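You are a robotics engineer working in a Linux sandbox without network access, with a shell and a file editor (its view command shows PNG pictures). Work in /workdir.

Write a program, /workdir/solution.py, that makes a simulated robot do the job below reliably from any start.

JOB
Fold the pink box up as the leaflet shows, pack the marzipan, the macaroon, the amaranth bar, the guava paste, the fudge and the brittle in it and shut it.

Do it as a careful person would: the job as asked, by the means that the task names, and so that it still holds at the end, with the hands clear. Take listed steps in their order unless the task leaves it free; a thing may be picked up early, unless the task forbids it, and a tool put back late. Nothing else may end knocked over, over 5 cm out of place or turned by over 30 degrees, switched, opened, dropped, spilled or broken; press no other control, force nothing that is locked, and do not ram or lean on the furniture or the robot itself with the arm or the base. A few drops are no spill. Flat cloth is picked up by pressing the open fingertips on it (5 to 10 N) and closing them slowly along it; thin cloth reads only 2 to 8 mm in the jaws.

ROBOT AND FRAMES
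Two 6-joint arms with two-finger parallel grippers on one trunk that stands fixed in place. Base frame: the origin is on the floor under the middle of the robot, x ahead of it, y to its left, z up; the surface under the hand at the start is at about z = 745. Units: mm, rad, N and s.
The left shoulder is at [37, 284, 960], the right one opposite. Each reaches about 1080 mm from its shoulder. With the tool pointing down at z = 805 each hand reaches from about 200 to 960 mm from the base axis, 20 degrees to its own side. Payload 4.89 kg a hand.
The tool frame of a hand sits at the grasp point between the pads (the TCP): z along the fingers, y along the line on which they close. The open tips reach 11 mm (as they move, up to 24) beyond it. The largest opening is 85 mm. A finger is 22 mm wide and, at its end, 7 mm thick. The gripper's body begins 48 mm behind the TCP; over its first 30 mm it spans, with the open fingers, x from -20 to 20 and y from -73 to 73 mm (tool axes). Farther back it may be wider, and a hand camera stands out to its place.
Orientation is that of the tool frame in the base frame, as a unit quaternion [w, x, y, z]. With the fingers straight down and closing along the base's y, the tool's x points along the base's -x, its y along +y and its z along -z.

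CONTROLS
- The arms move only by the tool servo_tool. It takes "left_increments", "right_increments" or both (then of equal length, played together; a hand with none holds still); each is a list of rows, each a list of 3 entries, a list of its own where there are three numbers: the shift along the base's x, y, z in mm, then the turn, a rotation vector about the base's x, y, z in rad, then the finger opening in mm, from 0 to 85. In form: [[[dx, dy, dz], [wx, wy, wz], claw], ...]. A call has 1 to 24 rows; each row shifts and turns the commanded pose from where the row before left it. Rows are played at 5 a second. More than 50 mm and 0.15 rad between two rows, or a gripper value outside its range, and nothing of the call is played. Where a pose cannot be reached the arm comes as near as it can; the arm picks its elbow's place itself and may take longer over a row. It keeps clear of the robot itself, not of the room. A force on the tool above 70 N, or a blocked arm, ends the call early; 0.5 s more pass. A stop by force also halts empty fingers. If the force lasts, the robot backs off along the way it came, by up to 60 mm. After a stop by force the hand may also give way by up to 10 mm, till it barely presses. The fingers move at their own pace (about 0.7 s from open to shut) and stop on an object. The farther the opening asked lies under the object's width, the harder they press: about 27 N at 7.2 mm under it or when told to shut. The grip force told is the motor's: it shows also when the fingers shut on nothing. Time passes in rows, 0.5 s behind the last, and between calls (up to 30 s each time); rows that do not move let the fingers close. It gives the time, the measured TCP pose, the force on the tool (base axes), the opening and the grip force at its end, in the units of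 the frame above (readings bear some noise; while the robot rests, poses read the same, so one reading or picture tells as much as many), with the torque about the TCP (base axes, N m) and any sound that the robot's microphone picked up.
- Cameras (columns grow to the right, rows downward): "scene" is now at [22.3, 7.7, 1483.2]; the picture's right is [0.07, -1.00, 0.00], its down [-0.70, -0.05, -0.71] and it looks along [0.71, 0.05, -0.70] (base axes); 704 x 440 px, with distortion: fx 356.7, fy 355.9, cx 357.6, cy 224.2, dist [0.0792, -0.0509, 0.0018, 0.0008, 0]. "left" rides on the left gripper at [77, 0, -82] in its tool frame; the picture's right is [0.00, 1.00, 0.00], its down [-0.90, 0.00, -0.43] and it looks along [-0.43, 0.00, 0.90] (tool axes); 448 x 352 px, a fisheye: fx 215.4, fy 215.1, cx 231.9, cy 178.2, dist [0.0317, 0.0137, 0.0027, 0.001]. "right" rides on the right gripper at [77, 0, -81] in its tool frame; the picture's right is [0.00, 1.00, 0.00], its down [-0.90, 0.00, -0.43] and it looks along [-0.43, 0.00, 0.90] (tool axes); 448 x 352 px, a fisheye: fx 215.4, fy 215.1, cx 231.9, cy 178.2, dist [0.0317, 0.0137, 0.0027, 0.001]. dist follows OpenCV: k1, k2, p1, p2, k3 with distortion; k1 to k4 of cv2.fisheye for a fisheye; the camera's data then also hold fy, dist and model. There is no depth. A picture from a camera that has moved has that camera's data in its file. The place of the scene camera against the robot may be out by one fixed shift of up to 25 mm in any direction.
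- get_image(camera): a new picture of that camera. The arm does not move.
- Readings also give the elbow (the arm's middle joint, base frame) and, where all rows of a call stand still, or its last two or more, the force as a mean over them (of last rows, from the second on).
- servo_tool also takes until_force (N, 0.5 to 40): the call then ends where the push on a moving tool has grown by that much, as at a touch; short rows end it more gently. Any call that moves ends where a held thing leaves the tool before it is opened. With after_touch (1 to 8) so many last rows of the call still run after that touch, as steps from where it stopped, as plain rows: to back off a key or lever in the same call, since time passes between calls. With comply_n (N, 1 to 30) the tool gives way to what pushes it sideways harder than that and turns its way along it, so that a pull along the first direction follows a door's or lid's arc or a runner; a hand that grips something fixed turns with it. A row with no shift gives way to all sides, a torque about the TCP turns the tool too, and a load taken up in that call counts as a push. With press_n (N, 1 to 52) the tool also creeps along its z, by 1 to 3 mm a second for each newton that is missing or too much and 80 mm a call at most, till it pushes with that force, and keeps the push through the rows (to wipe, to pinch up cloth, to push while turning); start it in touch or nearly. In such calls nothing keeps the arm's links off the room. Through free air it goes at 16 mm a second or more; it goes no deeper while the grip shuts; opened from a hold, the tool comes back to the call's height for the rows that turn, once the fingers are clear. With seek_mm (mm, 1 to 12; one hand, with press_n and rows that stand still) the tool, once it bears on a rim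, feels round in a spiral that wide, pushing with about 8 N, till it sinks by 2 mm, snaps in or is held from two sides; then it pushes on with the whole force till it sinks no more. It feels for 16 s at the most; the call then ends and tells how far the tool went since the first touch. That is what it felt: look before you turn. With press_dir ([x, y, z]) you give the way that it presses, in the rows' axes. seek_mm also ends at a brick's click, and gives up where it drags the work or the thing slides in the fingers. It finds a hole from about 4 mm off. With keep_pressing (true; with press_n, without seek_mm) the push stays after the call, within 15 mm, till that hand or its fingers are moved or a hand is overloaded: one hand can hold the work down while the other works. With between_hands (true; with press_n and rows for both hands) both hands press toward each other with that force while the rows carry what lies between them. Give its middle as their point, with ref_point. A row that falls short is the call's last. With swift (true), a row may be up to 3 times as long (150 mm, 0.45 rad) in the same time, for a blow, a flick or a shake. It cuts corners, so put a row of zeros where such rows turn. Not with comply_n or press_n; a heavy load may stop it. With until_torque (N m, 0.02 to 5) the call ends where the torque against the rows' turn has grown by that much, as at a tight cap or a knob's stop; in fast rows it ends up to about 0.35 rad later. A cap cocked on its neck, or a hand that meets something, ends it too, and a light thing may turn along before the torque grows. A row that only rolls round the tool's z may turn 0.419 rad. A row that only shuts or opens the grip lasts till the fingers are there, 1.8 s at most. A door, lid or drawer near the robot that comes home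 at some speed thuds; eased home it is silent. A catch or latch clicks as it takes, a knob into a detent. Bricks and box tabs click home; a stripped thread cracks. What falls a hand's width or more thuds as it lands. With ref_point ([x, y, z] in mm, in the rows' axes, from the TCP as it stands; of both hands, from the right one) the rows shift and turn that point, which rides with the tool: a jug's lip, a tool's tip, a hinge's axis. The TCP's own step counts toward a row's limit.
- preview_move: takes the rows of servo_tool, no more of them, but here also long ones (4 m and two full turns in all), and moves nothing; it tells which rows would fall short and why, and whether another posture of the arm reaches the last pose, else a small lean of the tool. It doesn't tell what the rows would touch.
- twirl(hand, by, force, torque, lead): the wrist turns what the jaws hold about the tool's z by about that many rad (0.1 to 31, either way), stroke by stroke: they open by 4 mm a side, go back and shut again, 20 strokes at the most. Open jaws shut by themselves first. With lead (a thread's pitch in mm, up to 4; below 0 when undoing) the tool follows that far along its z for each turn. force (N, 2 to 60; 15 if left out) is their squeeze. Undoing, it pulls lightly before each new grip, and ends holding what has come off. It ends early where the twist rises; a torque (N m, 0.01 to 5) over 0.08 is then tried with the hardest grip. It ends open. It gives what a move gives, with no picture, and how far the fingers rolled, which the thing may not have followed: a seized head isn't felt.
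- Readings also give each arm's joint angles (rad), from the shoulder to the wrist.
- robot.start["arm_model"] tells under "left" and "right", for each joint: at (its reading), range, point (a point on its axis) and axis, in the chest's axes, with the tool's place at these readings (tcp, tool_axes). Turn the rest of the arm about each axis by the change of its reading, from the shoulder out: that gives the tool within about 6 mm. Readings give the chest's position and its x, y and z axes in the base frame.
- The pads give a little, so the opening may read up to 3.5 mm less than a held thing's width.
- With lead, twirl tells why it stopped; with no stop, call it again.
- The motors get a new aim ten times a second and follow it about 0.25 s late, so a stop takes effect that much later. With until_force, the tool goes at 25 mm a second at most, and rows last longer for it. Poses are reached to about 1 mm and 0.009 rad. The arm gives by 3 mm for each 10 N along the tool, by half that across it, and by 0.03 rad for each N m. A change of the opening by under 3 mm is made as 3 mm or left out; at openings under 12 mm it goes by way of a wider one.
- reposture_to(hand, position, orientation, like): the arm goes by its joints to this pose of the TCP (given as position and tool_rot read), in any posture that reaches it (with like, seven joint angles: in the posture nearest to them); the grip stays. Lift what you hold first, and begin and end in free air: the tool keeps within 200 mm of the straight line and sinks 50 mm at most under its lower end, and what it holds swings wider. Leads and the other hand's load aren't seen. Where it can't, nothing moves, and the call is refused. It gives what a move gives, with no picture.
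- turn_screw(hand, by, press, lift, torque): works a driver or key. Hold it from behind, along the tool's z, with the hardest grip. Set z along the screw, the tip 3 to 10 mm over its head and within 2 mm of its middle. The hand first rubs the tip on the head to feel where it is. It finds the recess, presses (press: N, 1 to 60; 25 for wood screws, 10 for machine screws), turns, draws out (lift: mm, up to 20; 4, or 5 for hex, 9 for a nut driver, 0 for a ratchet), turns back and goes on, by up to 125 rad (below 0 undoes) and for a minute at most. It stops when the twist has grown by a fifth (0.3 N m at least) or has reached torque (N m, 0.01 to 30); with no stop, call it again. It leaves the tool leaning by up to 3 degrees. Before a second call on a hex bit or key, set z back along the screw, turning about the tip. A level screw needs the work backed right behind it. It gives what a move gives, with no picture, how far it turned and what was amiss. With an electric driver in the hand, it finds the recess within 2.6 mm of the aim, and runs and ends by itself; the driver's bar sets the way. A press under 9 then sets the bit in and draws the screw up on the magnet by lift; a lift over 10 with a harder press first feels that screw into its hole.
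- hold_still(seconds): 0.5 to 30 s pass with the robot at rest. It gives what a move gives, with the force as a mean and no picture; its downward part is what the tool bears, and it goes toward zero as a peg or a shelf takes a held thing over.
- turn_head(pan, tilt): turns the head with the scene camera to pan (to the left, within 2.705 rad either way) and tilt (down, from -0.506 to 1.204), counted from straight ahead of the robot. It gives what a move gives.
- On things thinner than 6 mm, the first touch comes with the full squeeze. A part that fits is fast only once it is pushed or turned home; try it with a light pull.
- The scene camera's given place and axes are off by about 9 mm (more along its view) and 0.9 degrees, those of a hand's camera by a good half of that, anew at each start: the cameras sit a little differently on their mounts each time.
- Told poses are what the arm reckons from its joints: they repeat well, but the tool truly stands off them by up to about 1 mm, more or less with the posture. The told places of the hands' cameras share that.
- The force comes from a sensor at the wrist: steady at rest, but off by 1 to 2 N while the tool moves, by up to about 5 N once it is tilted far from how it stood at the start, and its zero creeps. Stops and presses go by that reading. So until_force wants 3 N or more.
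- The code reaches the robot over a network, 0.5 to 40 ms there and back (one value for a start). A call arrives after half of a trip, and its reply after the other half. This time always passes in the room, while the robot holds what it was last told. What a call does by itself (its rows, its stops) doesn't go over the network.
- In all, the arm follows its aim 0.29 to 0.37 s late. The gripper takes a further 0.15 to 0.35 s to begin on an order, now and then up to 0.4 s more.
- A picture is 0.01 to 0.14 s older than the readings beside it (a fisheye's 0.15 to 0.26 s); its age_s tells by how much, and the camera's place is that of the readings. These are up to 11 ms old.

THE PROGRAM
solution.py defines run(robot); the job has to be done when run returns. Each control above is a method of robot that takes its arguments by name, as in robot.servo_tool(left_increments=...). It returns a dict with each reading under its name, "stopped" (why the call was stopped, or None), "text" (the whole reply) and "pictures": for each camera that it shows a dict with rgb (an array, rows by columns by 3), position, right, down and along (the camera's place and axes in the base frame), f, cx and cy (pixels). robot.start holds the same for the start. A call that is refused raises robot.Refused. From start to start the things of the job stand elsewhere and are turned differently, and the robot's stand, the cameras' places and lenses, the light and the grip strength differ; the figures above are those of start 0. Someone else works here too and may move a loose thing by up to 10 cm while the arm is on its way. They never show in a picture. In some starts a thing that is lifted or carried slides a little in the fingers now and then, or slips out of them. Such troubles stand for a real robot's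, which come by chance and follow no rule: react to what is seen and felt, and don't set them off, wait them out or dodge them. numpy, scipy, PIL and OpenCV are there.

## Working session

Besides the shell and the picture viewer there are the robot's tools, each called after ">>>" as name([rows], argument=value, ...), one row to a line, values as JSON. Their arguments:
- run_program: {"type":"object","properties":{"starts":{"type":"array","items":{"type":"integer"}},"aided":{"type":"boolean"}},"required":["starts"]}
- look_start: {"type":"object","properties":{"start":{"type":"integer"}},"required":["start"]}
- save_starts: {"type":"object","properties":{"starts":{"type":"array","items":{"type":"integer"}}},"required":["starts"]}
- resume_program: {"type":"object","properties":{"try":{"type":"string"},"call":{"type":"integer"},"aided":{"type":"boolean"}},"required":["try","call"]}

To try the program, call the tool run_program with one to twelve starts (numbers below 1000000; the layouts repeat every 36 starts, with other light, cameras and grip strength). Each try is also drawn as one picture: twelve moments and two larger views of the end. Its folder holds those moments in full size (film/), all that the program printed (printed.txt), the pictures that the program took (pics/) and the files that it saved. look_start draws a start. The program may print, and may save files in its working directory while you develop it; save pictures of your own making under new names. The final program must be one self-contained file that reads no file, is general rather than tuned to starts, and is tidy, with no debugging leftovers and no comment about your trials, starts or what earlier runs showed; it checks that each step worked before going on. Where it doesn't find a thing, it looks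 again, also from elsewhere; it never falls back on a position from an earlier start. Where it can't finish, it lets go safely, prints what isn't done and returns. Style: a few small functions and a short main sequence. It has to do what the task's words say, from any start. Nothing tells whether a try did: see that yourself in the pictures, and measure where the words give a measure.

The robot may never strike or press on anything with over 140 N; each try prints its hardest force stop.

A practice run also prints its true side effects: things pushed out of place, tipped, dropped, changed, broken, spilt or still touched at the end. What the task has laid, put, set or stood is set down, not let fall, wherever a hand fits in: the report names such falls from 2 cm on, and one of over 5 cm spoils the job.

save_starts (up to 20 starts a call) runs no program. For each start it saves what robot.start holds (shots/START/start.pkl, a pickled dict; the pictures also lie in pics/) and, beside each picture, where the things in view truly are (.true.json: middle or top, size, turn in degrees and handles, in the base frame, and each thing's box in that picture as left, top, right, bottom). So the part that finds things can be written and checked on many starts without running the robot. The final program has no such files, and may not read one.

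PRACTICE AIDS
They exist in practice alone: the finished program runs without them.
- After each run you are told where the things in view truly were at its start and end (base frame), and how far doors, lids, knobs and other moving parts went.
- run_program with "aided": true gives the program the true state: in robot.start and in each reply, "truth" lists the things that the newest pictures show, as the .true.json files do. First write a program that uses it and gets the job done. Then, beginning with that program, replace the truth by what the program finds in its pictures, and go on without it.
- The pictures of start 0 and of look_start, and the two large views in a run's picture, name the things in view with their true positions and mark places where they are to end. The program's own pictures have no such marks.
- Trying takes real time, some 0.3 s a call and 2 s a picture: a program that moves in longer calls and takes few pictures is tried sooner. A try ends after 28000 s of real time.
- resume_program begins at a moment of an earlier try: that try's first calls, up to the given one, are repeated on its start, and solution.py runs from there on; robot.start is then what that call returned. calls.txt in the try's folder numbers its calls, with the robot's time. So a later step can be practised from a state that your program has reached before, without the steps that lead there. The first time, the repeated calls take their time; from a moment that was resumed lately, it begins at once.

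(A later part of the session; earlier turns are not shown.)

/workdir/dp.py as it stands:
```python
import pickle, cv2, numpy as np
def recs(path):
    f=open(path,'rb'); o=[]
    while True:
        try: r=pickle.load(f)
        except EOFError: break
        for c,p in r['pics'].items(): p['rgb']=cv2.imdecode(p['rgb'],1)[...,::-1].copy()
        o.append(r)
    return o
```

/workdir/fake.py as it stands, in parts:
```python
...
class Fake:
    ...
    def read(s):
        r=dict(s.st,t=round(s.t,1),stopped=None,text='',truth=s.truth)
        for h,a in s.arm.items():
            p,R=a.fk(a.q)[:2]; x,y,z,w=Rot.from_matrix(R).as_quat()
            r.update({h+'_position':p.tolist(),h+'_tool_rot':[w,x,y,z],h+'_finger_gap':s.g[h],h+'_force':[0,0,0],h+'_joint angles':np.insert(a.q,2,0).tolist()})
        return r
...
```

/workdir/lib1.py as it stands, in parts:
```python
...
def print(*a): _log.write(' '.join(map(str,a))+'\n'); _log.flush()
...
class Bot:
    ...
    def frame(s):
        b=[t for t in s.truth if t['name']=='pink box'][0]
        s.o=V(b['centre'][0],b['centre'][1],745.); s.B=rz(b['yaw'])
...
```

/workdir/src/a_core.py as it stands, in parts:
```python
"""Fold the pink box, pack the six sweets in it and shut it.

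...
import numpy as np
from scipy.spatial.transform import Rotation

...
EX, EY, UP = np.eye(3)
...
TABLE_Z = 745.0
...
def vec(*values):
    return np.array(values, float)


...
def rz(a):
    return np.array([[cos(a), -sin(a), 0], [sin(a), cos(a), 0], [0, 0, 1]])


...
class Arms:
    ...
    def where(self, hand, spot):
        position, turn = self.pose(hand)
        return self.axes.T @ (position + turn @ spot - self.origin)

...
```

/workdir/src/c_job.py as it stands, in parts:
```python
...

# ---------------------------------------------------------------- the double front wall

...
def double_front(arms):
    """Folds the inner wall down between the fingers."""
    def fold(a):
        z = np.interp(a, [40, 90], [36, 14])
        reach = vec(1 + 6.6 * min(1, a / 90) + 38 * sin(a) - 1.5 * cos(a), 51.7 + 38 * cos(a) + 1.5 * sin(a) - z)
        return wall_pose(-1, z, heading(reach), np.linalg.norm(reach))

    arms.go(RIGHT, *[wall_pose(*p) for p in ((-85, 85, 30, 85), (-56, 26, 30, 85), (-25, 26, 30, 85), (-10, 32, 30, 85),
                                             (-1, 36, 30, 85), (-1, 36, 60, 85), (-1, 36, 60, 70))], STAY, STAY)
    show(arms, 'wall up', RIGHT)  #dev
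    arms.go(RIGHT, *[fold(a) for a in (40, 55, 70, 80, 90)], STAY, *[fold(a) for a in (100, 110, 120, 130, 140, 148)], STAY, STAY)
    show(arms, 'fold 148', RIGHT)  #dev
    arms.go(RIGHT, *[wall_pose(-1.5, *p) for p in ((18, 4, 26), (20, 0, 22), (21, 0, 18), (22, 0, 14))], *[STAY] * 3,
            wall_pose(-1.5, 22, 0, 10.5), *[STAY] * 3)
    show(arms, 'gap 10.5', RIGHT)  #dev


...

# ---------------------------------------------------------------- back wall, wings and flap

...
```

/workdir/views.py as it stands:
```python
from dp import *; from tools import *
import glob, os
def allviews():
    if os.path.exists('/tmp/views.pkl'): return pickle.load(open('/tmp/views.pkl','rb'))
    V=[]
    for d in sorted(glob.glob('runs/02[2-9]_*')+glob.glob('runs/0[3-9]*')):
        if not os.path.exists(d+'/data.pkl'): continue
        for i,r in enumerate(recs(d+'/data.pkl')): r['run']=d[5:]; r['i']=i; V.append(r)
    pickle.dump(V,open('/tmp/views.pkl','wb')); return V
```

View /workdir/t.png

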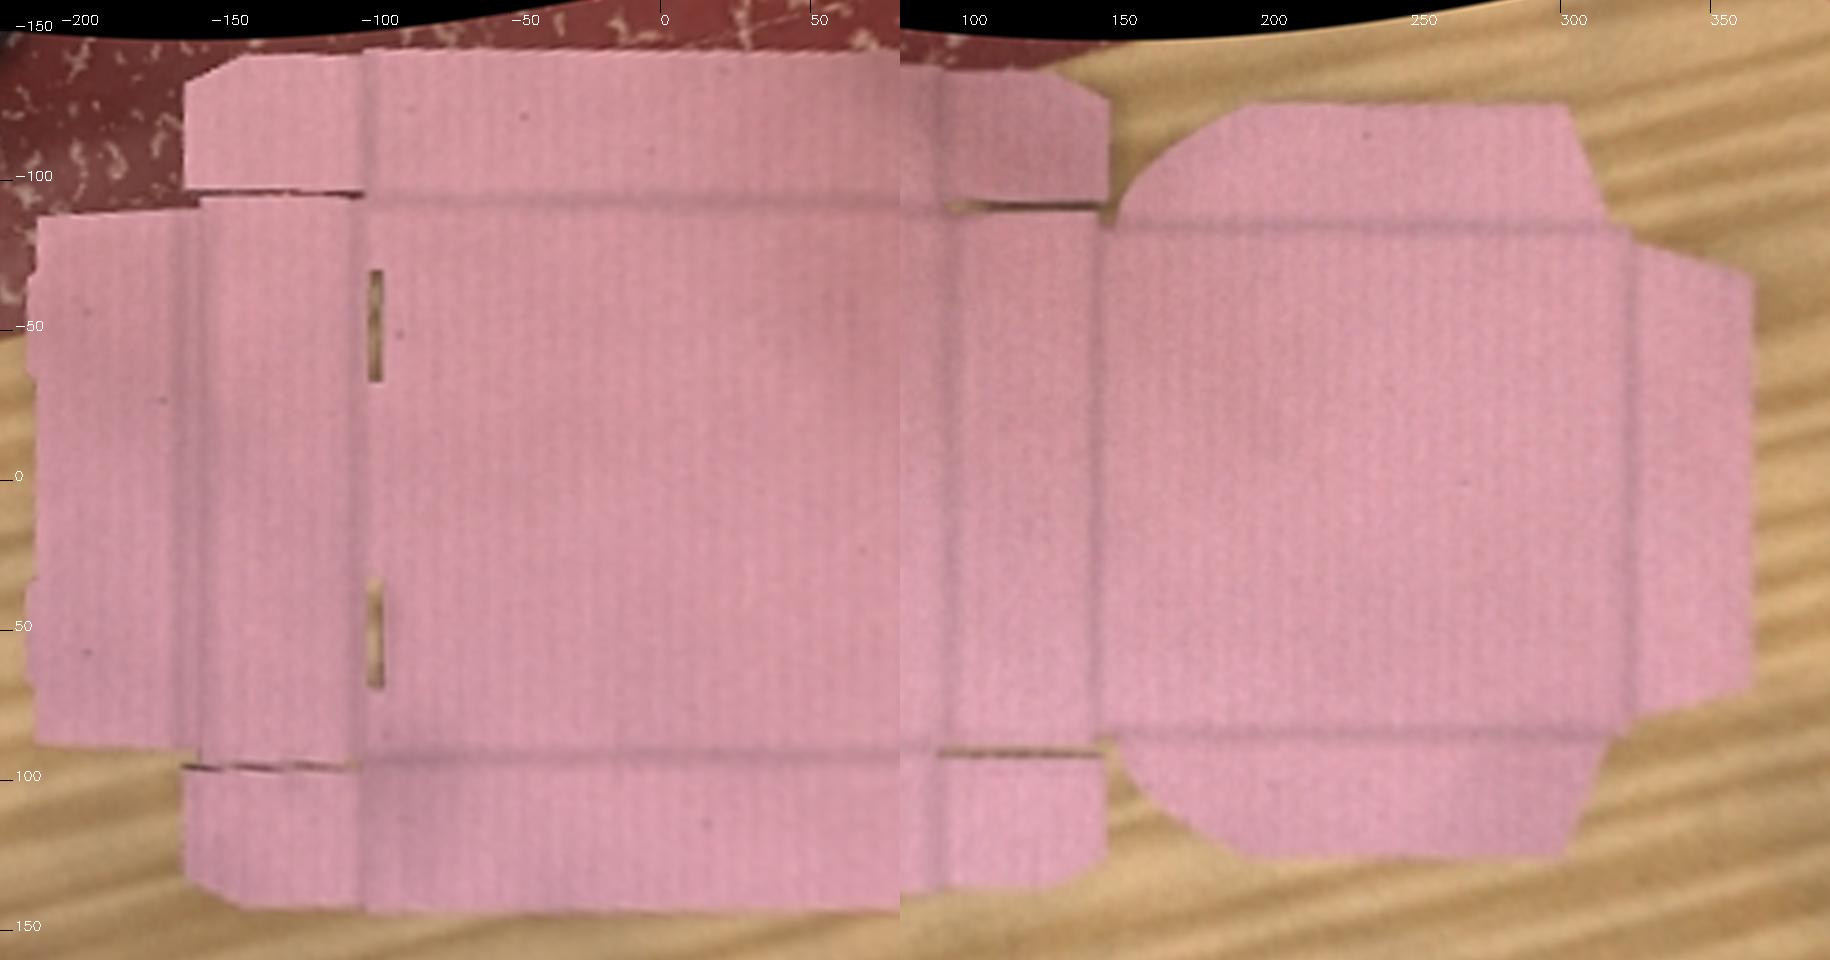

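```bash
cd /workdir && cat > src/b_see.py <<'E'


# ---------------------------------------------------------------- seeing

def around(outline, spacing=9):
    """Points all along a closed outline."""
    corners = np.array(outline, float)
    return np.vstack([np.linspace(a, b, 1 + int(np.linalg.norm(b - a) / spacing), endpoint=False)
                      for a, b in zip(corners, np.roll(corners, -1, 0))])


def blank_panels():
    """Each panel's parent, a point on its crease, the way it extends and its outline, all when flat."""
    def strip(parent, start, end, wide, narrow):
        return parent, (0, start), EY * np.sign(end), [(-wide, start), (wide, start), (narrow, end), (-narrow, end)]

    panels = {"floor": strip(None, -96.6, 96.6, 91.5, 91.5),
              "front": strip("floor", -96.6, -146.8, 92, 92), "top": strip("front", -146.8, -153.4, 89, 89),
              "inner": strip("top", -153.4, -200, 89, 86), "back": strip("floor", 96.6, 146.7, 89.5, 89.5),
              "lid": strip("back", 146.7, 329.7, 87.1, 87.1), ("flap", 0): strip("lid", 329.7, 370.3, 83, 70)}
    for side in (-1, 1):
        wall = [(91.5, -93.2), (139.3, -93.2), (139.3, 93.2), (91.5, 93.2)]
        wing = [(87.1, 153), (95, 156), (106, 165), (117, 180), (126, 197), (126, 304), (87.1, 318)]
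        panels["side", side] = "floor", (side * 91.5, 0), side * EX, vec(side, 1) * wall
        panels["flap", side] = "lid", (side * 87.1, 0), side * EX, vec(side, 1) * wing
        for end in (-1, 1):
            ear = [(93, 93.2), (138.7, 93.2), (138.2, 130 - end), (129.5, 150 - end), (93, 150 - end)]
            panels["ear", side, end] = ("side", side), (0, end * 93.2), end * EY, vec(side, end) * ear
    return {name: (parent, vec(*crease, 1.5), np.cross(way, UP), around(outline))
            for name, (parent, crease, way, outline) in panels.items()}


PANELS = blank_panels()


def box_outlines(place, folds):
    """The outlines of both faces of every panel of the box, folded so far, in the base frame."""
    frames, outlines = {None: (rz(place[2]), vec(place[0], place[1], TABLE_Z))}, {}
    for name, (parent, crease, axis, flat) in PANELS.items():
        turn, origin = frames[parent]
        folded = turn @ cv2.Rodrigues(axis * np.radians(folds.get(name, 0)))[0]
        frames[name] = folded, origin + (turn - folded) @ crease
        outlines[name] = [np.c_[flat, np.full(len(flat), z)] @ folded.T + frames[name][1] for z in (0, 3)]
    return outlines


def sample(image, pixels):
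    flat = pixels.reshape(-1, pixels.shape[-2], 2).astype(np.float32)
    return cv2.remap(image, flat, None, cv2.INTER_LINEAR).reshape(pixels.shape[:-1] + image.shape[2:])


def grid(xs, ys, z):
    return np.stack(np.broadcast_arrays(xs[:, None], ys[None, :], float(z)), -1)


class View:
    """A hand camera's picture. Its colours are logarithms against the table's wood: red over green,
    blue over green, and green. The mount is the camera's error in place and turn."""

    def __init__(self, picture, mount, edge):
        self.picture, self.mount = picture, mount
        self.position, self.axes = vec(*picture["position"]), np.array([picture[k] for k in ("right", "down", "along")])
        red, green, blue = cv2.split(np.log(cv2.GaussianBlur(np.float32(picture["rgb"]), (0, 0), 0.7) + 8))
        colour = np.dstack([red - green, blue - green, green])
        table = sample(colour, self.project(grid(np.arange(20, 380, 8) + edge, np.arange(-350, 600, 8), TABLE_Z)))
        table = table[table[..., 2] > 4.2]
        if len(table) < 50:
            table = colour.reshape(-1, 3)
        self.colour = colour - np.median(table[table[:, 1] <= np.percentile(table[:, 1], 35)], 0)
        reddish, _, light = cv2.split(self.colour)
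        hidden = np.uint8((light < -0.55) & (reddish < 0.1) | (light < -1.7))       # fingers, and the lens's rim
        self.clear = np.float32(cv2.dilate(hidden, np.ones((3, 3))) == 0)

    def project(self, points, change=0):
        mount, lens = self.mount + change, self.picture
        x, y, z = np.moveaxis(((points - self.position) @ self.axes.T - mount[:3]) @ cv2.Rodrigues(np.radians(mount[3:]))[0], -1, 0)
        radius = np.hypot(x, y) + 1e-9
        angle = np.arctan2(radius, z)
        scale = angle * np.polyval([*lens["dist"][::-1], 1], np.minimum(angle, 1.6) ** 2) / radius
        return np.stack([lens["f"] * x * scale + lens["cx"], lens["fy"] * y * scale + lens["cy"]], -1)

    def silhouette(self, outlines):
        """The box's mask, which of its outlines' points lie on the mask's rim, and the rim's normals there."""
        faces = [self.project(face) for pair in outlines.values() for face in pair]
        mask = np.zeros(np.multiply(self.clear.shape, 2), np.uint8)
        for face in faces + [(a + b) / 2 for a, b in zip(faces[::2], faces[1::2])]:
            cv2.fillPoly(mask, [np.int32(face * 16 + 4)], 1, shift=3)
        pixels = np.vstack(faces)
        normals = np.vstack([np.roll(face, 1, 0) - np.roll(face, -1, 0) for face in faces]) @ [[0, 1], [-1, 0]]
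        normals /= np.linalg.norm(normals, axis=1, keepdims=True) + 1e-9
        covered = sample(mask, 2 * (pixels[:, None] + normals[:, None] * vec(-5, -1, 1, 5)[:, None]) + 0.5).astype(int)
        way = covered @ [1, 1, -1, -1] / 2
        rim = (np.abs(way) == 1) & (sample(self.clear, pixels[:, None] + normals[:, None] * vec(-3, 0, 3)[:, None]).min(1) > 0.9)
        return mask[::2, ::2], rim, (normals * way[:, None])[rim]

    def pinkness(self):
        """From -1 to 1: what could be card, before it is known how the card looks in this picture."""
        reddish, bluish, light = cv2.split(self.colour)
        return np.clip(np.minimum((bluish - 0.14) / 0.08, (light - 1.3 * reddish + 1.15) / 0.2), -1, 1) * self.clear

    def likeness(self, mask):
        """From -1 to 1: whether a pixel's colour is commoner within the mask or next to it."""
        cells = np.clip((self.colour - (-0.5, -0.5, -1.8)) / (0.06, 0.05, 0.12), 0, 23).astype(int) @ [576, 24, 1]
        inside = cv2.erode(mask, np.ones((5, 5))) * self.clear
        beside = (cv2.dilate(mask, np.ones((41, 41))) - cv2.dilate(mask, np.ones((5, 5)))) * self.clear
        within, without = (gaussian_filter(np.bincount(cells.ravel(), part.ravel(), 24 ** 3).reshape(24, 24, 24), 0.8).ravel()
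                           / (part.sum() + 1) + 1e-5 for part in (inside, beside))
        return np.float32((within - without) / (within + without))[cells] * self.clear


def stacked(outlines):
    return np.vstack([face for pair in outlines.values() for face in pair])


def search_box(views, place, folds, reach, turns):
    """The place, up to so far from the given one, where the box's rim best parts pink from the rest."""
    steps = np.arange(-reach, reach + 1, 12)
    shifts, best = grid(steps, steps, 0).reshape(-1, 1, 3), (-np.inf, place)
    pinks = [cv2.GaussianBlur(view.pinkness(), (0, 0), 3) for view in views]
    for turn in np.arange(-turns, turns + 1, 6):
        outlines, score = box_outlines(place + (0, 0, turn), folds), np.zeros(len(shifts))
        for view, pink in zip(views, pinks):
            _, rim, normals = view.silhouette(outlines)
            if rim.sum() > 20:
                pixels, out = view.project(stacked(outlines)[rim][::4] + shifts), 7 * normals[::4]
                score += (sample(pink, pixels - out) - sample(pink, pixels + out)).sum(1)
        best = max(best, (score.max(), place + shifts[score.argmax(), 0] + (0, 0, turn)), key=lambda pair: pair[0])
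    return best[1]


def fit_box(views, place, folds, loose=(), mounts=()):
    """Fits the box's place, its loose folds and the given mounts to the rims in the views.
    Returns the place, the folds and the share of the rims that was found where it belongs."""
    count = 3 + len(loose)
    state = start = vec(*place, *[folds[name] for name in loose])
    spread = vec(40, 40, 15, *[5] * len(loose), *[4, 4, 4, 0.5, 0.5, 0.5] * len(mounts))

    def outlines(values):
        return box_outlines(values[:3], {**folds, **dict(zip(loose, values[3:]))})

    for reach in (16, 12, 8, 5, 4, 4):
        now = outlines(state)
        points, moved = stacked(now), [stacked(outlines(state + 0.1 * unit)) for unit in np.eye(count)]
        slopes, misses = [], []
        for view in views:
            mask, rim, normals = view.silhouette(now)
            if rim.sum() < 10:
                continue
            pixels, offsets = view.project(points[rim]), np.arange(-reach - 3, reach + 4)
            across = sample(view.likeness(mask), pixels[:, None] + normals[:, None] * offsets[:, None])
            at = 3 + np.cumsum(across, 1)[:, 3:-3].argmax(1)
            near = np.take_along_axis(across, at[:, None] + np.arange(-2, 4), 1)
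            sharp = near[:, :2].mean(1) - near[:, -2:].mean(1) > 0.7
            misses.append(np.where(sharp, offsets[at] + 0.5 + near[:, 1:5].sum(1) / 2, 99))
            others = [view.project(other[rim]) for other in moved] + [
                view.project(points[rim], 0.1 * unit * (mount is view.mount)) for mount in mounts for unit in np.eye(6)]
            slopes.append(np.array([((other - pixels) * normals).sum(1) / 0.1 for other in others]).T)
        if not misses:
            return place, folds, 0
        slopes, misses, step = np.vstack(slopes), np.concatenate(misses), np.zeros(len(spread))
        for _ in range(4):
            weighted = slopes.T * (misses < 99) / (1 + ((misses - slopes @ step) / (reach / 4)) ** 2) ** 2 / 4
            drift = np.concatenate([state - start, *mounts])
            step = np.linalg.solve(weighted @ slopes + np.diag(spread ** -2.0), weighted @ misses - drift / spread ** 2)
        state = state + step[:count]
        for mount, change in zip(mounts, step[count:].reshape(-1, 6)):
            mount += change
    return state[:3], {**folds, **dict(zip(loose, state[3:]))}, (np.abs(misses) < 1.5).sum() / max(len(misses), 80)
E
sed -i 's/^from scipy.spatial.transform import Rotation/from scipy.ndimage import gaussian_filter\nfrom scipy.spatial.transform import Rotation/' src/a_core.py
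cat > pt.py <<'E'
from views import *
import time
exec(open('/workdir/src/a_core.py').read()+open('/workdir/src/b_see.py').read())
NAME={'front wall':'front','wall top':'top','inner wall':'inner','back wall':'back','lid':'lid','lid flap':('flap',0),'left lid wing':('flap',-1),'right lid wing':('flap',1),'left side':('side',-1),'right side':('side',1),'left front ear':('ear',-1,-1),'left back ear':('ear',-1,1),'right front ear':('ear',1,-1),'right back ear':('ear',1,1)}
def tplace(r): t=r['truth']['pink box']; return vec(*t['centre'][:2],t['yaw'])
def tfolds(r): return {NAME[k[9:]]:t['now'] for k,t in r['truth'].items() if 'now' in t}
def edge_of(run): l=int(run.split('start')[1])%36; return 680 if l in(2,32) else 630 if l in(6,8,9,19,21,26,27,28,29,30) else 580
def draw(v,place,folds,k=2):
    im=up(np.asarray(v.picture['rgb']),k); o=box_outlines(place,folds); m,rim,n=v.silhouette(o); px=v.project(stacked(o))
    for p,f in zip(px,rim): cv2.circle(im,tuple(np.int32(np.clip(p*k+(k-1)/2,-9,3000))),1,(0,255,0) if f else (0,0,255),-1)
    return im
V=allviews(); RUNS=sorted({r['run'] for r in V})
def calibrate(run):
    R=[r for r in V if r['run']==run and r['tag']=='calib']; M={h:np.zeros(6) for h in HANDS}
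    if not R: return None,None,None,None
    vs=[View(r['pics'][h],M[h],edge_of(run)) for r in R for h in HANDS]
    p,_,q=fit_box(vs,tplace(R[0])+(4,-4,1),{},(),list(M.values()))
    return M,p-tplace(R[0]),q,vs
E
python3 - <<'E'
from pt import *
for run in RUNS:
    R=[r for r in V if r['run']==run and r['tag']=='survey']
    if not R: continue
    r=R[0]; t0=time.process_time(); vs=[View(r['pics'][h],np.zeros(6),edge_of(run)) for h in HANDS]
    p=search_box(vs,vec(790,250,0),{},180,48); t1=time.process_time(); p2,_,q=fit_box(vs,p,{}); t2=time.process_time()
    M,e,q2,_=calibrate(run); t3=time.process_time()
    print(run[4:],(p-tplace(r)).round(),(p2-tplace(r)).round(1),round(q,2),'|',e.round(1),round(q2,2),M['left'].round(1),M['right'].round(1),np.round([t1-t0,t2-t1,t3-t2],1))
E
```

```text
start0 [-3. -2.  1.] [-0.  -2.7  1. ] 0.58 | [-0.1 -0.8  0.1] 0.86 [ 0.9 -1.4  2.6 -0.8 -0.  -0.5] [ 2.5 -3.4 -1.1 -0.2  0.1  0.2] [0.4 0.2 0.8]
start16 [ -2. -12.   0.] [ 2.7 -8.6  0.3] 0.59 | [-0.5 -1.3  0.2] 0.89 [ 5.1 -2.7 -1.8  0.2  0.2  0.2] [ 0.9  2.  -3.1 -0.6  0.4  0.3] [0.4 0.2 0.6]
start2 [-6.  2.  2.] [-6.4  1.8  0.3] 0.71 | [-0.5 -1.8  0. ] 0.88 [ 3.  -2.4  0.  -0.7 -0.4 -0.1] [2.3 2.4 7.  0.  0.  0.1] [0.4 0.2 0.7]
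start20 [  4. -10.  -1.] [ -4.5 -12.1  -0.3] 0.6 | [ 0.4 -1.6 -0.3] 0.87 [ 8.3 -0.5  1.7 -0.6  0.  -0.6] [ 2.  -5.5 -2.1  0.1  0.   0.1] [0.4 0.2 0.6]
start21 [-9. -3. -1.] [-6.  -4.9  0.2] 0.43 | [-0.6 -1.1  0. ] 0.85 [ 0.9  1.3  8.7 -0.4 -0.  -0.4] [ 2.9  7.  -2.2 -0.4  0.1  0.4] [0.4 0.2 0.8]
start28 [-1. -8.  1.] [ 3.4 -4.8  0.6] 0.7 | [ 0.2 -1.5 -0.5] 0.84 [-0.4 -5.7 -0.9 -0.1  0.2  0. ] [ 0.3 -3.9 -1.6 -0.2  0.   0.4] [0.4 0.2 0.7]
start29 [-11.  -5.   0.] [-8.5  3.2  0.4] 0.48 | [-0.  -1.8 -0.1] 0.84 [ 1.3  1.1  8.1 -0.5  0.   0.3] [ -0.4  -0.  -10.2  -0.3   0.2  -0.8] [0.4 0.2 0.8]
start5 [ 0.  0. -2.] [-4.9 -1.   0.7] 0.75 | [-0.5 -1.7  0.4] 0.85 [ 2.8  0.1 -1.1 -0.4 -0.5  0.5] [ 2.8 -3.1  6.6 -0.2 -0.1 -0.2] [0.4 0.2 0.7]
start0 [-3. -2.  1.] [ 0.  -3.1  0.9] 0.56 | [-0.1 -0.9  0.2] 0.85 [ 1.3 -1.1  2.8 -0.7 -0.2 -0.5] [ 2.8 -3.2 -1.1 -0.2  0.   0.1] [0.5 0.2 0.7]
start110 [6. 2. 2.] [ 9.3 -1.5  0.7] 0.46 | [ 0.1 -0.3 -0.6] 0.88 [  2.  -10.7   5.9   0.3   0.2   0.4] [-1.3  0.3  9.4 -0.4 -0.1  0. ] [0.4 0.2 0.7]
start160 [-2.  0.  0.] [-4.6 -3.8 -0.7] 0.7 | [-0.3 -1.6 -0.2] 0.88 [ 1.8 -0.6  2.1 -0.7 -0.4 -0. ] [-1.2 -1.1  7.  -0.8 -0.1 -0. ] [0.5 0.2 0.8]
start200 [ -8. -10.  -1.] [-2.6 -4.5 -0. ] 0.84 | [-0.4 -0.7  0.4] 0.89 [ 1.7 -0.3 -1.7 -0.   0.1 -0.5] [ 2.  -1.7 10.1  0.2  0.7  0. ] [0.5 0.2 0.6]
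start65 [ 1. -5.  0.] [-0.7 -2.4  0.1] 0.62 | [-0.8 -0.2 -0.2] 0.79 [ 3.6 -2.4  7.2 -0.4 -0.3  0.1] [ 1.2 -3.1 -4.8  0.2 -0.4 -0.1] [0.4 0.2 0.7]
start93 [ -9. -15.  -1.] [-3.  -9.4  0.5] 0.89 | [-0.9 -1.8 -0.1] 0.87 [ 5.6 -0.7 -4.4  0.  -0.1  0. ] [ 2.2  0.6  1.  -0.1  0.3  0.1] [0.3 0.1 0.4]
```

```bash
cd /workdir && ls -la . src runs | head -100 && cat mk && cat src/a_core.py
```

```text
.:
total 1232
drwxr-xr-x  8 agent agent    4096 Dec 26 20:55 .
drwxr-xr-x 22 root  root     4096 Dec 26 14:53 ..
-rwxr-xr-x  1 agent agent     184 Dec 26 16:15 L
-rw-r--r--  1 agent agent     275 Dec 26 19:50 dp.py
-rw-r--r--  1 agent agent     924 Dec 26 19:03 e1.py
-rw-r--r--  1 agent agent     636 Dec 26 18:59 edge0.py
-rw-r--r--  1 agent agent     649 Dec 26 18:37 exp.py
-rw-r--r--  1 agent agent    4960 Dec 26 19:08 fake.py
-rw-r--r--  1 agent agent    1542 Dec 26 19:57 fk.py
-rw-r--r--  1 agent agent    1305 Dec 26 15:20 geo.py
-rw-r--r--  1 agent agent     943 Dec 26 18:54 lay.py
-rw-r--r--  1 agent agent    2403 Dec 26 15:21 lib0.py
-rw-r--r--  1 agent agent    5111 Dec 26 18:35 lib1.py
-rwxr-xr-x  1 agent agent     100 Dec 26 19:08 mk
-rw-r--r--  1 agent agent     858 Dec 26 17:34 o1.py
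drwxr-xr-x  2 agent agent    4096 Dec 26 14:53 pics
-rw-r--r--  1 agent agent    1419 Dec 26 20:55 pt.py
drwxr-xr-x 38 agent agent    4096 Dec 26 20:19 runs
-rw-r--r--  1 agent agent    1151 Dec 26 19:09 scan.py
drwxr-xr-x 38 agent agent    4096 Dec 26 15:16 shots
-rw-r--r--  1 agent agent   35346 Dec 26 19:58 solution.py
drwxr-xr-x  2 agent agent    4096 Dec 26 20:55 src
-rw-r--r--  1 agent agent    1760 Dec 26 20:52 st.py
drwxr-xr-x  3 agent agent    4096 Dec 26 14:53 start0
-rw-r--r--  1 agent agent   10212 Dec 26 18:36 steps.py
-rw-r--r--  1 agent agent 1083270 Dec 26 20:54 t.png
-rw-r--r--  1 agent agent    2350 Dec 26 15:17 tools.py
-rw-r--r--  1 agent agent     725 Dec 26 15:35 v.py
drwxr-xr-x  2 agent agent    4096 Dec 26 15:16 view
-rw-r--r--  1 agent agent     445 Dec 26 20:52 views.py

runs:
total 152
drwxr-xr-x 38 agent agent 4096 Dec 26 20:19 .
drwxr-xr-x  8 agent agent 4096 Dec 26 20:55 ..
drwxr-xr-x  4 agent agent 4096 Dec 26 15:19 003_start3
drwxr-xr-x  4 agent agent 4096 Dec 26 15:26 004_start0
drwxr-xr-x  4 agent agent 4096 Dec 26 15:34 005_start0
drwxr-xr-x  4 agent agent 4096 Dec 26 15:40 006_start0
drwxr-xr-x  4 agent agent 4096 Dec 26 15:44 007_start0
drwxr-xr-x  4 agent agent 4096 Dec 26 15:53 008_start0
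drwxr-xr-x  4 agent agent 4096 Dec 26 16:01 009_start0
drwxr-xr-x  4 agent agent 4096 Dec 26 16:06 010_start0
drwxr-xr-x  4 agent agent 4096 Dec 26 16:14 011_start0
drwxr-xr-x  4 agent agent 4096 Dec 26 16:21 012_start0
drwxr-xr-x  4 agent agent 4096 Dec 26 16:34 013_start0
drwxr-xr-x  4 agent agent 4096 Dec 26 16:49 014_start0
drwxr-xr-x  4 agent agent 4096 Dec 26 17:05 015_start0
drwxr-xr-x  4 agent agent 4096 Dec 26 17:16 016_start0
drwxr-xr-x  4 agent agent 4096 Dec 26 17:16 016_start36
drwxr-xr-x  4 agent agent 4096 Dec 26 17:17 016_start72
drwxr-xr-x  4 agent agent 4096 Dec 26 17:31 017_start72
drwxr-xr-x  4 agent agent 4096 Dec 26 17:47 018_start72
drwxr-xr-x  4 agent agent 4096 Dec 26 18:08 019_start72
drwxr-xr-x  4 agent agent 4096 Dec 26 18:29 020_start72
drwxr-xr-x  4 agent agent 4096 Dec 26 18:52 021_start72
drwxr-xr-x  4 agent agent 4096 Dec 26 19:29 022_start0
drwxr-xr-x  4 agent agent 4096 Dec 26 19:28 022_start16
drwxr-xr-x  4 agent agent 4096 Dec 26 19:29 022_start2
drwxr-xr-x  4 agent agent 4096 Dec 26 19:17 022_start20
drwxr-xr-x  4 agent agent 4096 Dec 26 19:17 022_start21
drwxr-xr-x  4 agent agent 4096 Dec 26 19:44 022_start28
drwxr-xr-x  4 agent agent 4096 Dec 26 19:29 022_start29
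drwxr-xr-x  4 agent agent 4096 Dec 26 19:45 022_start5
drwxr-xr-x  4 agent agent 4096 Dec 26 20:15 023_start0
drwxr-xr-x  4 agent agent 4096 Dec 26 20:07 023_start110
drwxr-xr-x  4 agent agent 4096 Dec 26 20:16 023_start160
drwxr-xr-x  4 agent agent 4096 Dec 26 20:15 023_start200
drwxr-xr-x  4 agent agent 4096 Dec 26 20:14 023_start65
drwxr-xr-x  4 agent agent 4096 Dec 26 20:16 023_start93
drwxr-xr-x  4 agent agent 4096 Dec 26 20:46 024_start5

src:
total 84
drwxr-xr-x 2 agent agent  4096 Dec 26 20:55 .
drwxr-xr-x 8 agent agent  4096 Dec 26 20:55 ..
-rw-r--r-- 1 agent agent  7374 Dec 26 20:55 a_core.py
-rw-r--r-- 1 agent agent  9890 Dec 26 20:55 b_see.py
-rw-r--r-- 1 agent agent  2193 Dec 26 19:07 b_see_aided.py
-rw-r--r-- 1 agent agent 23930 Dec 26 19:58 c_job.py
-rw-r--r-- 1 agent agent 21660 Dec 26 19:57 old_c_job_022.txt
-rw-r--r-- 1 agent agent  1891 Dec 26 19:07 z_dev.py
#!/bin/bash
cd /workdir; cat src/a_core.py src/b_see${1}.py src/c_job.py src/z_dev.py > solution.py
"""Fold the pink box, pack the six sweets in it and shut it.

Lengths are in mm and angles in degrees. The box frame has its origin on the table under the
middle of the floor, Y toward the lid, Z up, and X toward the side that is far from the robot.
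"""
import re

import cv2
import numpy as np
from scipy.ndimage import gaussian_filter
from scipy.spatial.transform import Rotation

LEFT, RIGHT = HANDS = ("left", "right")
EX, EY, UP = np.eye(3)
DOWN = np.diag([-1.0, 1.0, -1.0])       # fingers down, closing along y, camera toward -x
STAY = (None, None)                     # a waypoint that only lets time pass
TABLE_Z = 745.0
SHOULDER = {LEFT: np.array([60.0, 420.0]), RIGHT: np.array([60.0, -420.0])}


class Failed(Exception):
    """A step that did not work."""


# ---------------------------------------------------------------- geometry

def vec(*values):
    return np.array(values, float)


def sin(angle):
    return np.sin(np.radians(angle))


def cos(angle):
    return np.cos(np.radians(angle))


def heading(v):
    return np.degrees(np.arctan2(v[1], v[0]))


def wrap(angle, period=360):
    return (angle + period / 2) % period - period / 2


def rx(a):
    return np.array([[1, 0, 0], [0, cos(a), -sin(a)], [0, sin(a), cos(a)]])


def ry(a):
    return np.array([[cos(a), 0, sin(a)], [0, 1, 0], [-sin(a), 0, cos(a)]])


def rz(a):
    return np.array([[cos(a), -sin(a), 0], [sin(a), cos(a), 0], [0, 0, 1]])


def tip(gap, finger=0, edge=0):
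    """A point at the fingers' ends in the tool frame: between them, or on the pad of finger +-1."""
    reach = np.interp(gap, [0, 20, 40, 60, 73, 85], [24.1, 24.3, 22.6, 19.1, 15.6, 11.2])
    return vec(edge, finger * gap / 2, reach)


# ---------------------------------------------------------------- moving the arms

class Arms:
    """Moves the hands through waypoints (point, orientation, opening, spot of the tool that goes
    to the point), given in the working frame. None keeps what was there before."""

    def __init__(self, robot):
        self.robot, self.last, self.clicks = robot, robot.start, 0
        self.aim = {hand: self.pose(hand) for hand in HANDS}
        self.claw = {hand: min(85.0, self.gap(hand)) for hand in HANDS}
        self.set_frame((0, 0, 0), TABLE_Z)

    def set_frame(self, place, z=None):
        self.origin = vec(place[0], place[1], self.origin[2] if z is None else z)
        self.axes = rz(place[2])

    def pose(self, hand):
        w, x, y, z = self.last[hand + "_tool_rot"]
        return vec(*self.last[hand + "_position"]), Rotation.from_quat([x, y, z, w]).as_matrix()

    def gap(self, hand):
        return max(0.0, self.last[hand + "_finger_gap"])

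    def force(self, hand):
        return self.axes.T @ self.last[hand + "_force"]

    def where(self, hand, spot):
        position, turn = self.pose(hand)
        return self.axes.T @ (position + turn @ spot - self.origin)

    def note(self, reply):
        self.last = reply
        self.clicks += sum(line.count("click") for line in reply["text"].splitlines() if "heard" in line)
        trace(self, reply)  #dev

    def wait(self, seconds):
        self.note(self.robot.hold_still(seconds=seconds))

    def settle(self, hand):
        """Takes the pose that the hand rests at as the one that it was told."""
        self.wait(0.5)
        self.aim[hand] = self.pose(hand)

    def poses(self, hand, way, step, turn):
        """Cuts waypoints into poses that lie one row apart."""
        (position, rot), claw, out = self.aim[hand], self.claw[hand], []
        for point, orient, gap, spot in (tuple(w) + (None,) * (4 - len(w)) for w in way):
            claw = claw if gap is None else float(gap)
            rot2 = rot if orient is None else self.axes @ orient
            spot = tip(claw) if spot is None else spot
            position2 = position if point is None else self.origin + self.axes @ point - rot2 @ spot
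            shift, swing = position2 - position, Rotation.from_matrix(rot2 @ rot.T).as_rotvec()
            count = max(1, int(np.ceil(max(np.linalg.norm(shift) / step, np.linalg.norm(swing) / turn))))
            out += [(position + shift * k, Rotation.from_rotvec(swing * k).as_matrix() @ rot, claw)
                    for k in np.arange(1, count + 1) / count]
            position, rot = position2, rot2
        return out

    def rows(self, hand, poses):
        out = []
        for position, rot, claw in poses:
            shift = position - self.aim[hand][0]
            swing = Rotation.from_matrix(rot @ self.aim[hand][1].T).as_rotvec()
            shift *= min(1, 49.9 / (np.linalg.norm(shift) + 1e-9))
            swing *= min(1, 0.149 / (np.linalg.norm(swing) + 1e-9))
            out.append([shift.tolist(), swing.tolist(), claw])
            self.aim[hand] = self.aim[hand][0] + shift, Rotation.from_rotvec(swing).as_matrix() @ self.aim[hand][1]
            self.claw[hand] = claw
        return out

    def move(self, ways, step=45.0, turn=0.14, **options):
        """Plays the ways of one or both hands; tells whether a touch ended them."""
        plan = {hand: self.poses(hand, way, step, turn) for hand, way in ways.items()}
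        length = max(len(poses) for poses in plan.values())
        plan = {hand: poses + poses[-1:] * (length - len(poses)) for hand, poses in plan.items()}
        done = resumed = 0
        while done < length:
            rows = {hand + "_increments": self.rows(hand, poses[done:done + 24]) for hand, poses in plan.items()}
            self.note(self.robot.servo_tool(**rows, **options))
            why = self.last["stopped"]
            if not why:
                done += 24
                continue
            self.aim.update({hand: self.pose(hand) for hand in plan})
            if "held thing" in why and resumed < 6:     # card that slides off a pad counts as that
                done, resumed = done + int(re.search(r"row (\d+)", why).group(1)) - 1, resumed + 1
            elif "until_force" in options:
                return True
            else:
                raise Failed("an arm was stopped: " + why)
        for hand in plan:
            astray = np.linalg.norm(self.pose(hand)[0] - self.aim[hand][0])
            if astray > 4 and np.linalg.norm(self.force(hand)) < 3 and "press_n" not in options:
                say("   ASTRAY", hand, (self.pose(hand)[0] - self.aim[hand][0]).round(1))  #dev
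                self.settle(hand)
        return False

    def go(self, hand, *way, **options):
        return self.move({hand: way}, **options)

    def offset(self, hand, by, gap=None):
        """The waypoint that lies so far from where the hand was last sent."""
        return self.axes.T @ (self.aim[hand][0] - self.origin) + by, None, gap, vec(0, 0, 0)

    def shift(self, hand, by, gap=None, **options):
        return self.go(hand, self.offset(hand, by, gap), **options)

    def press(self, hand, newtons, way=-UP, rows=3, **options):
        self.go(hand, *[STAY] * rows, press_n=newtons, press_dir=(self.axes @ way).tolist(), **options)

    def bear_down(self, hand, newtons):
        """Keeps a hand that touches the work pressing on it while the other one moves."""
        self.shift(hand, -UP * newtons / 3.1, step=6)
        self.press(hand, newtons, keep_pressing=True)

    def lift_off(self, hand, height, gap=None):
        self.shift(hand, UP * height, gap)
        self.settle(hand)
```

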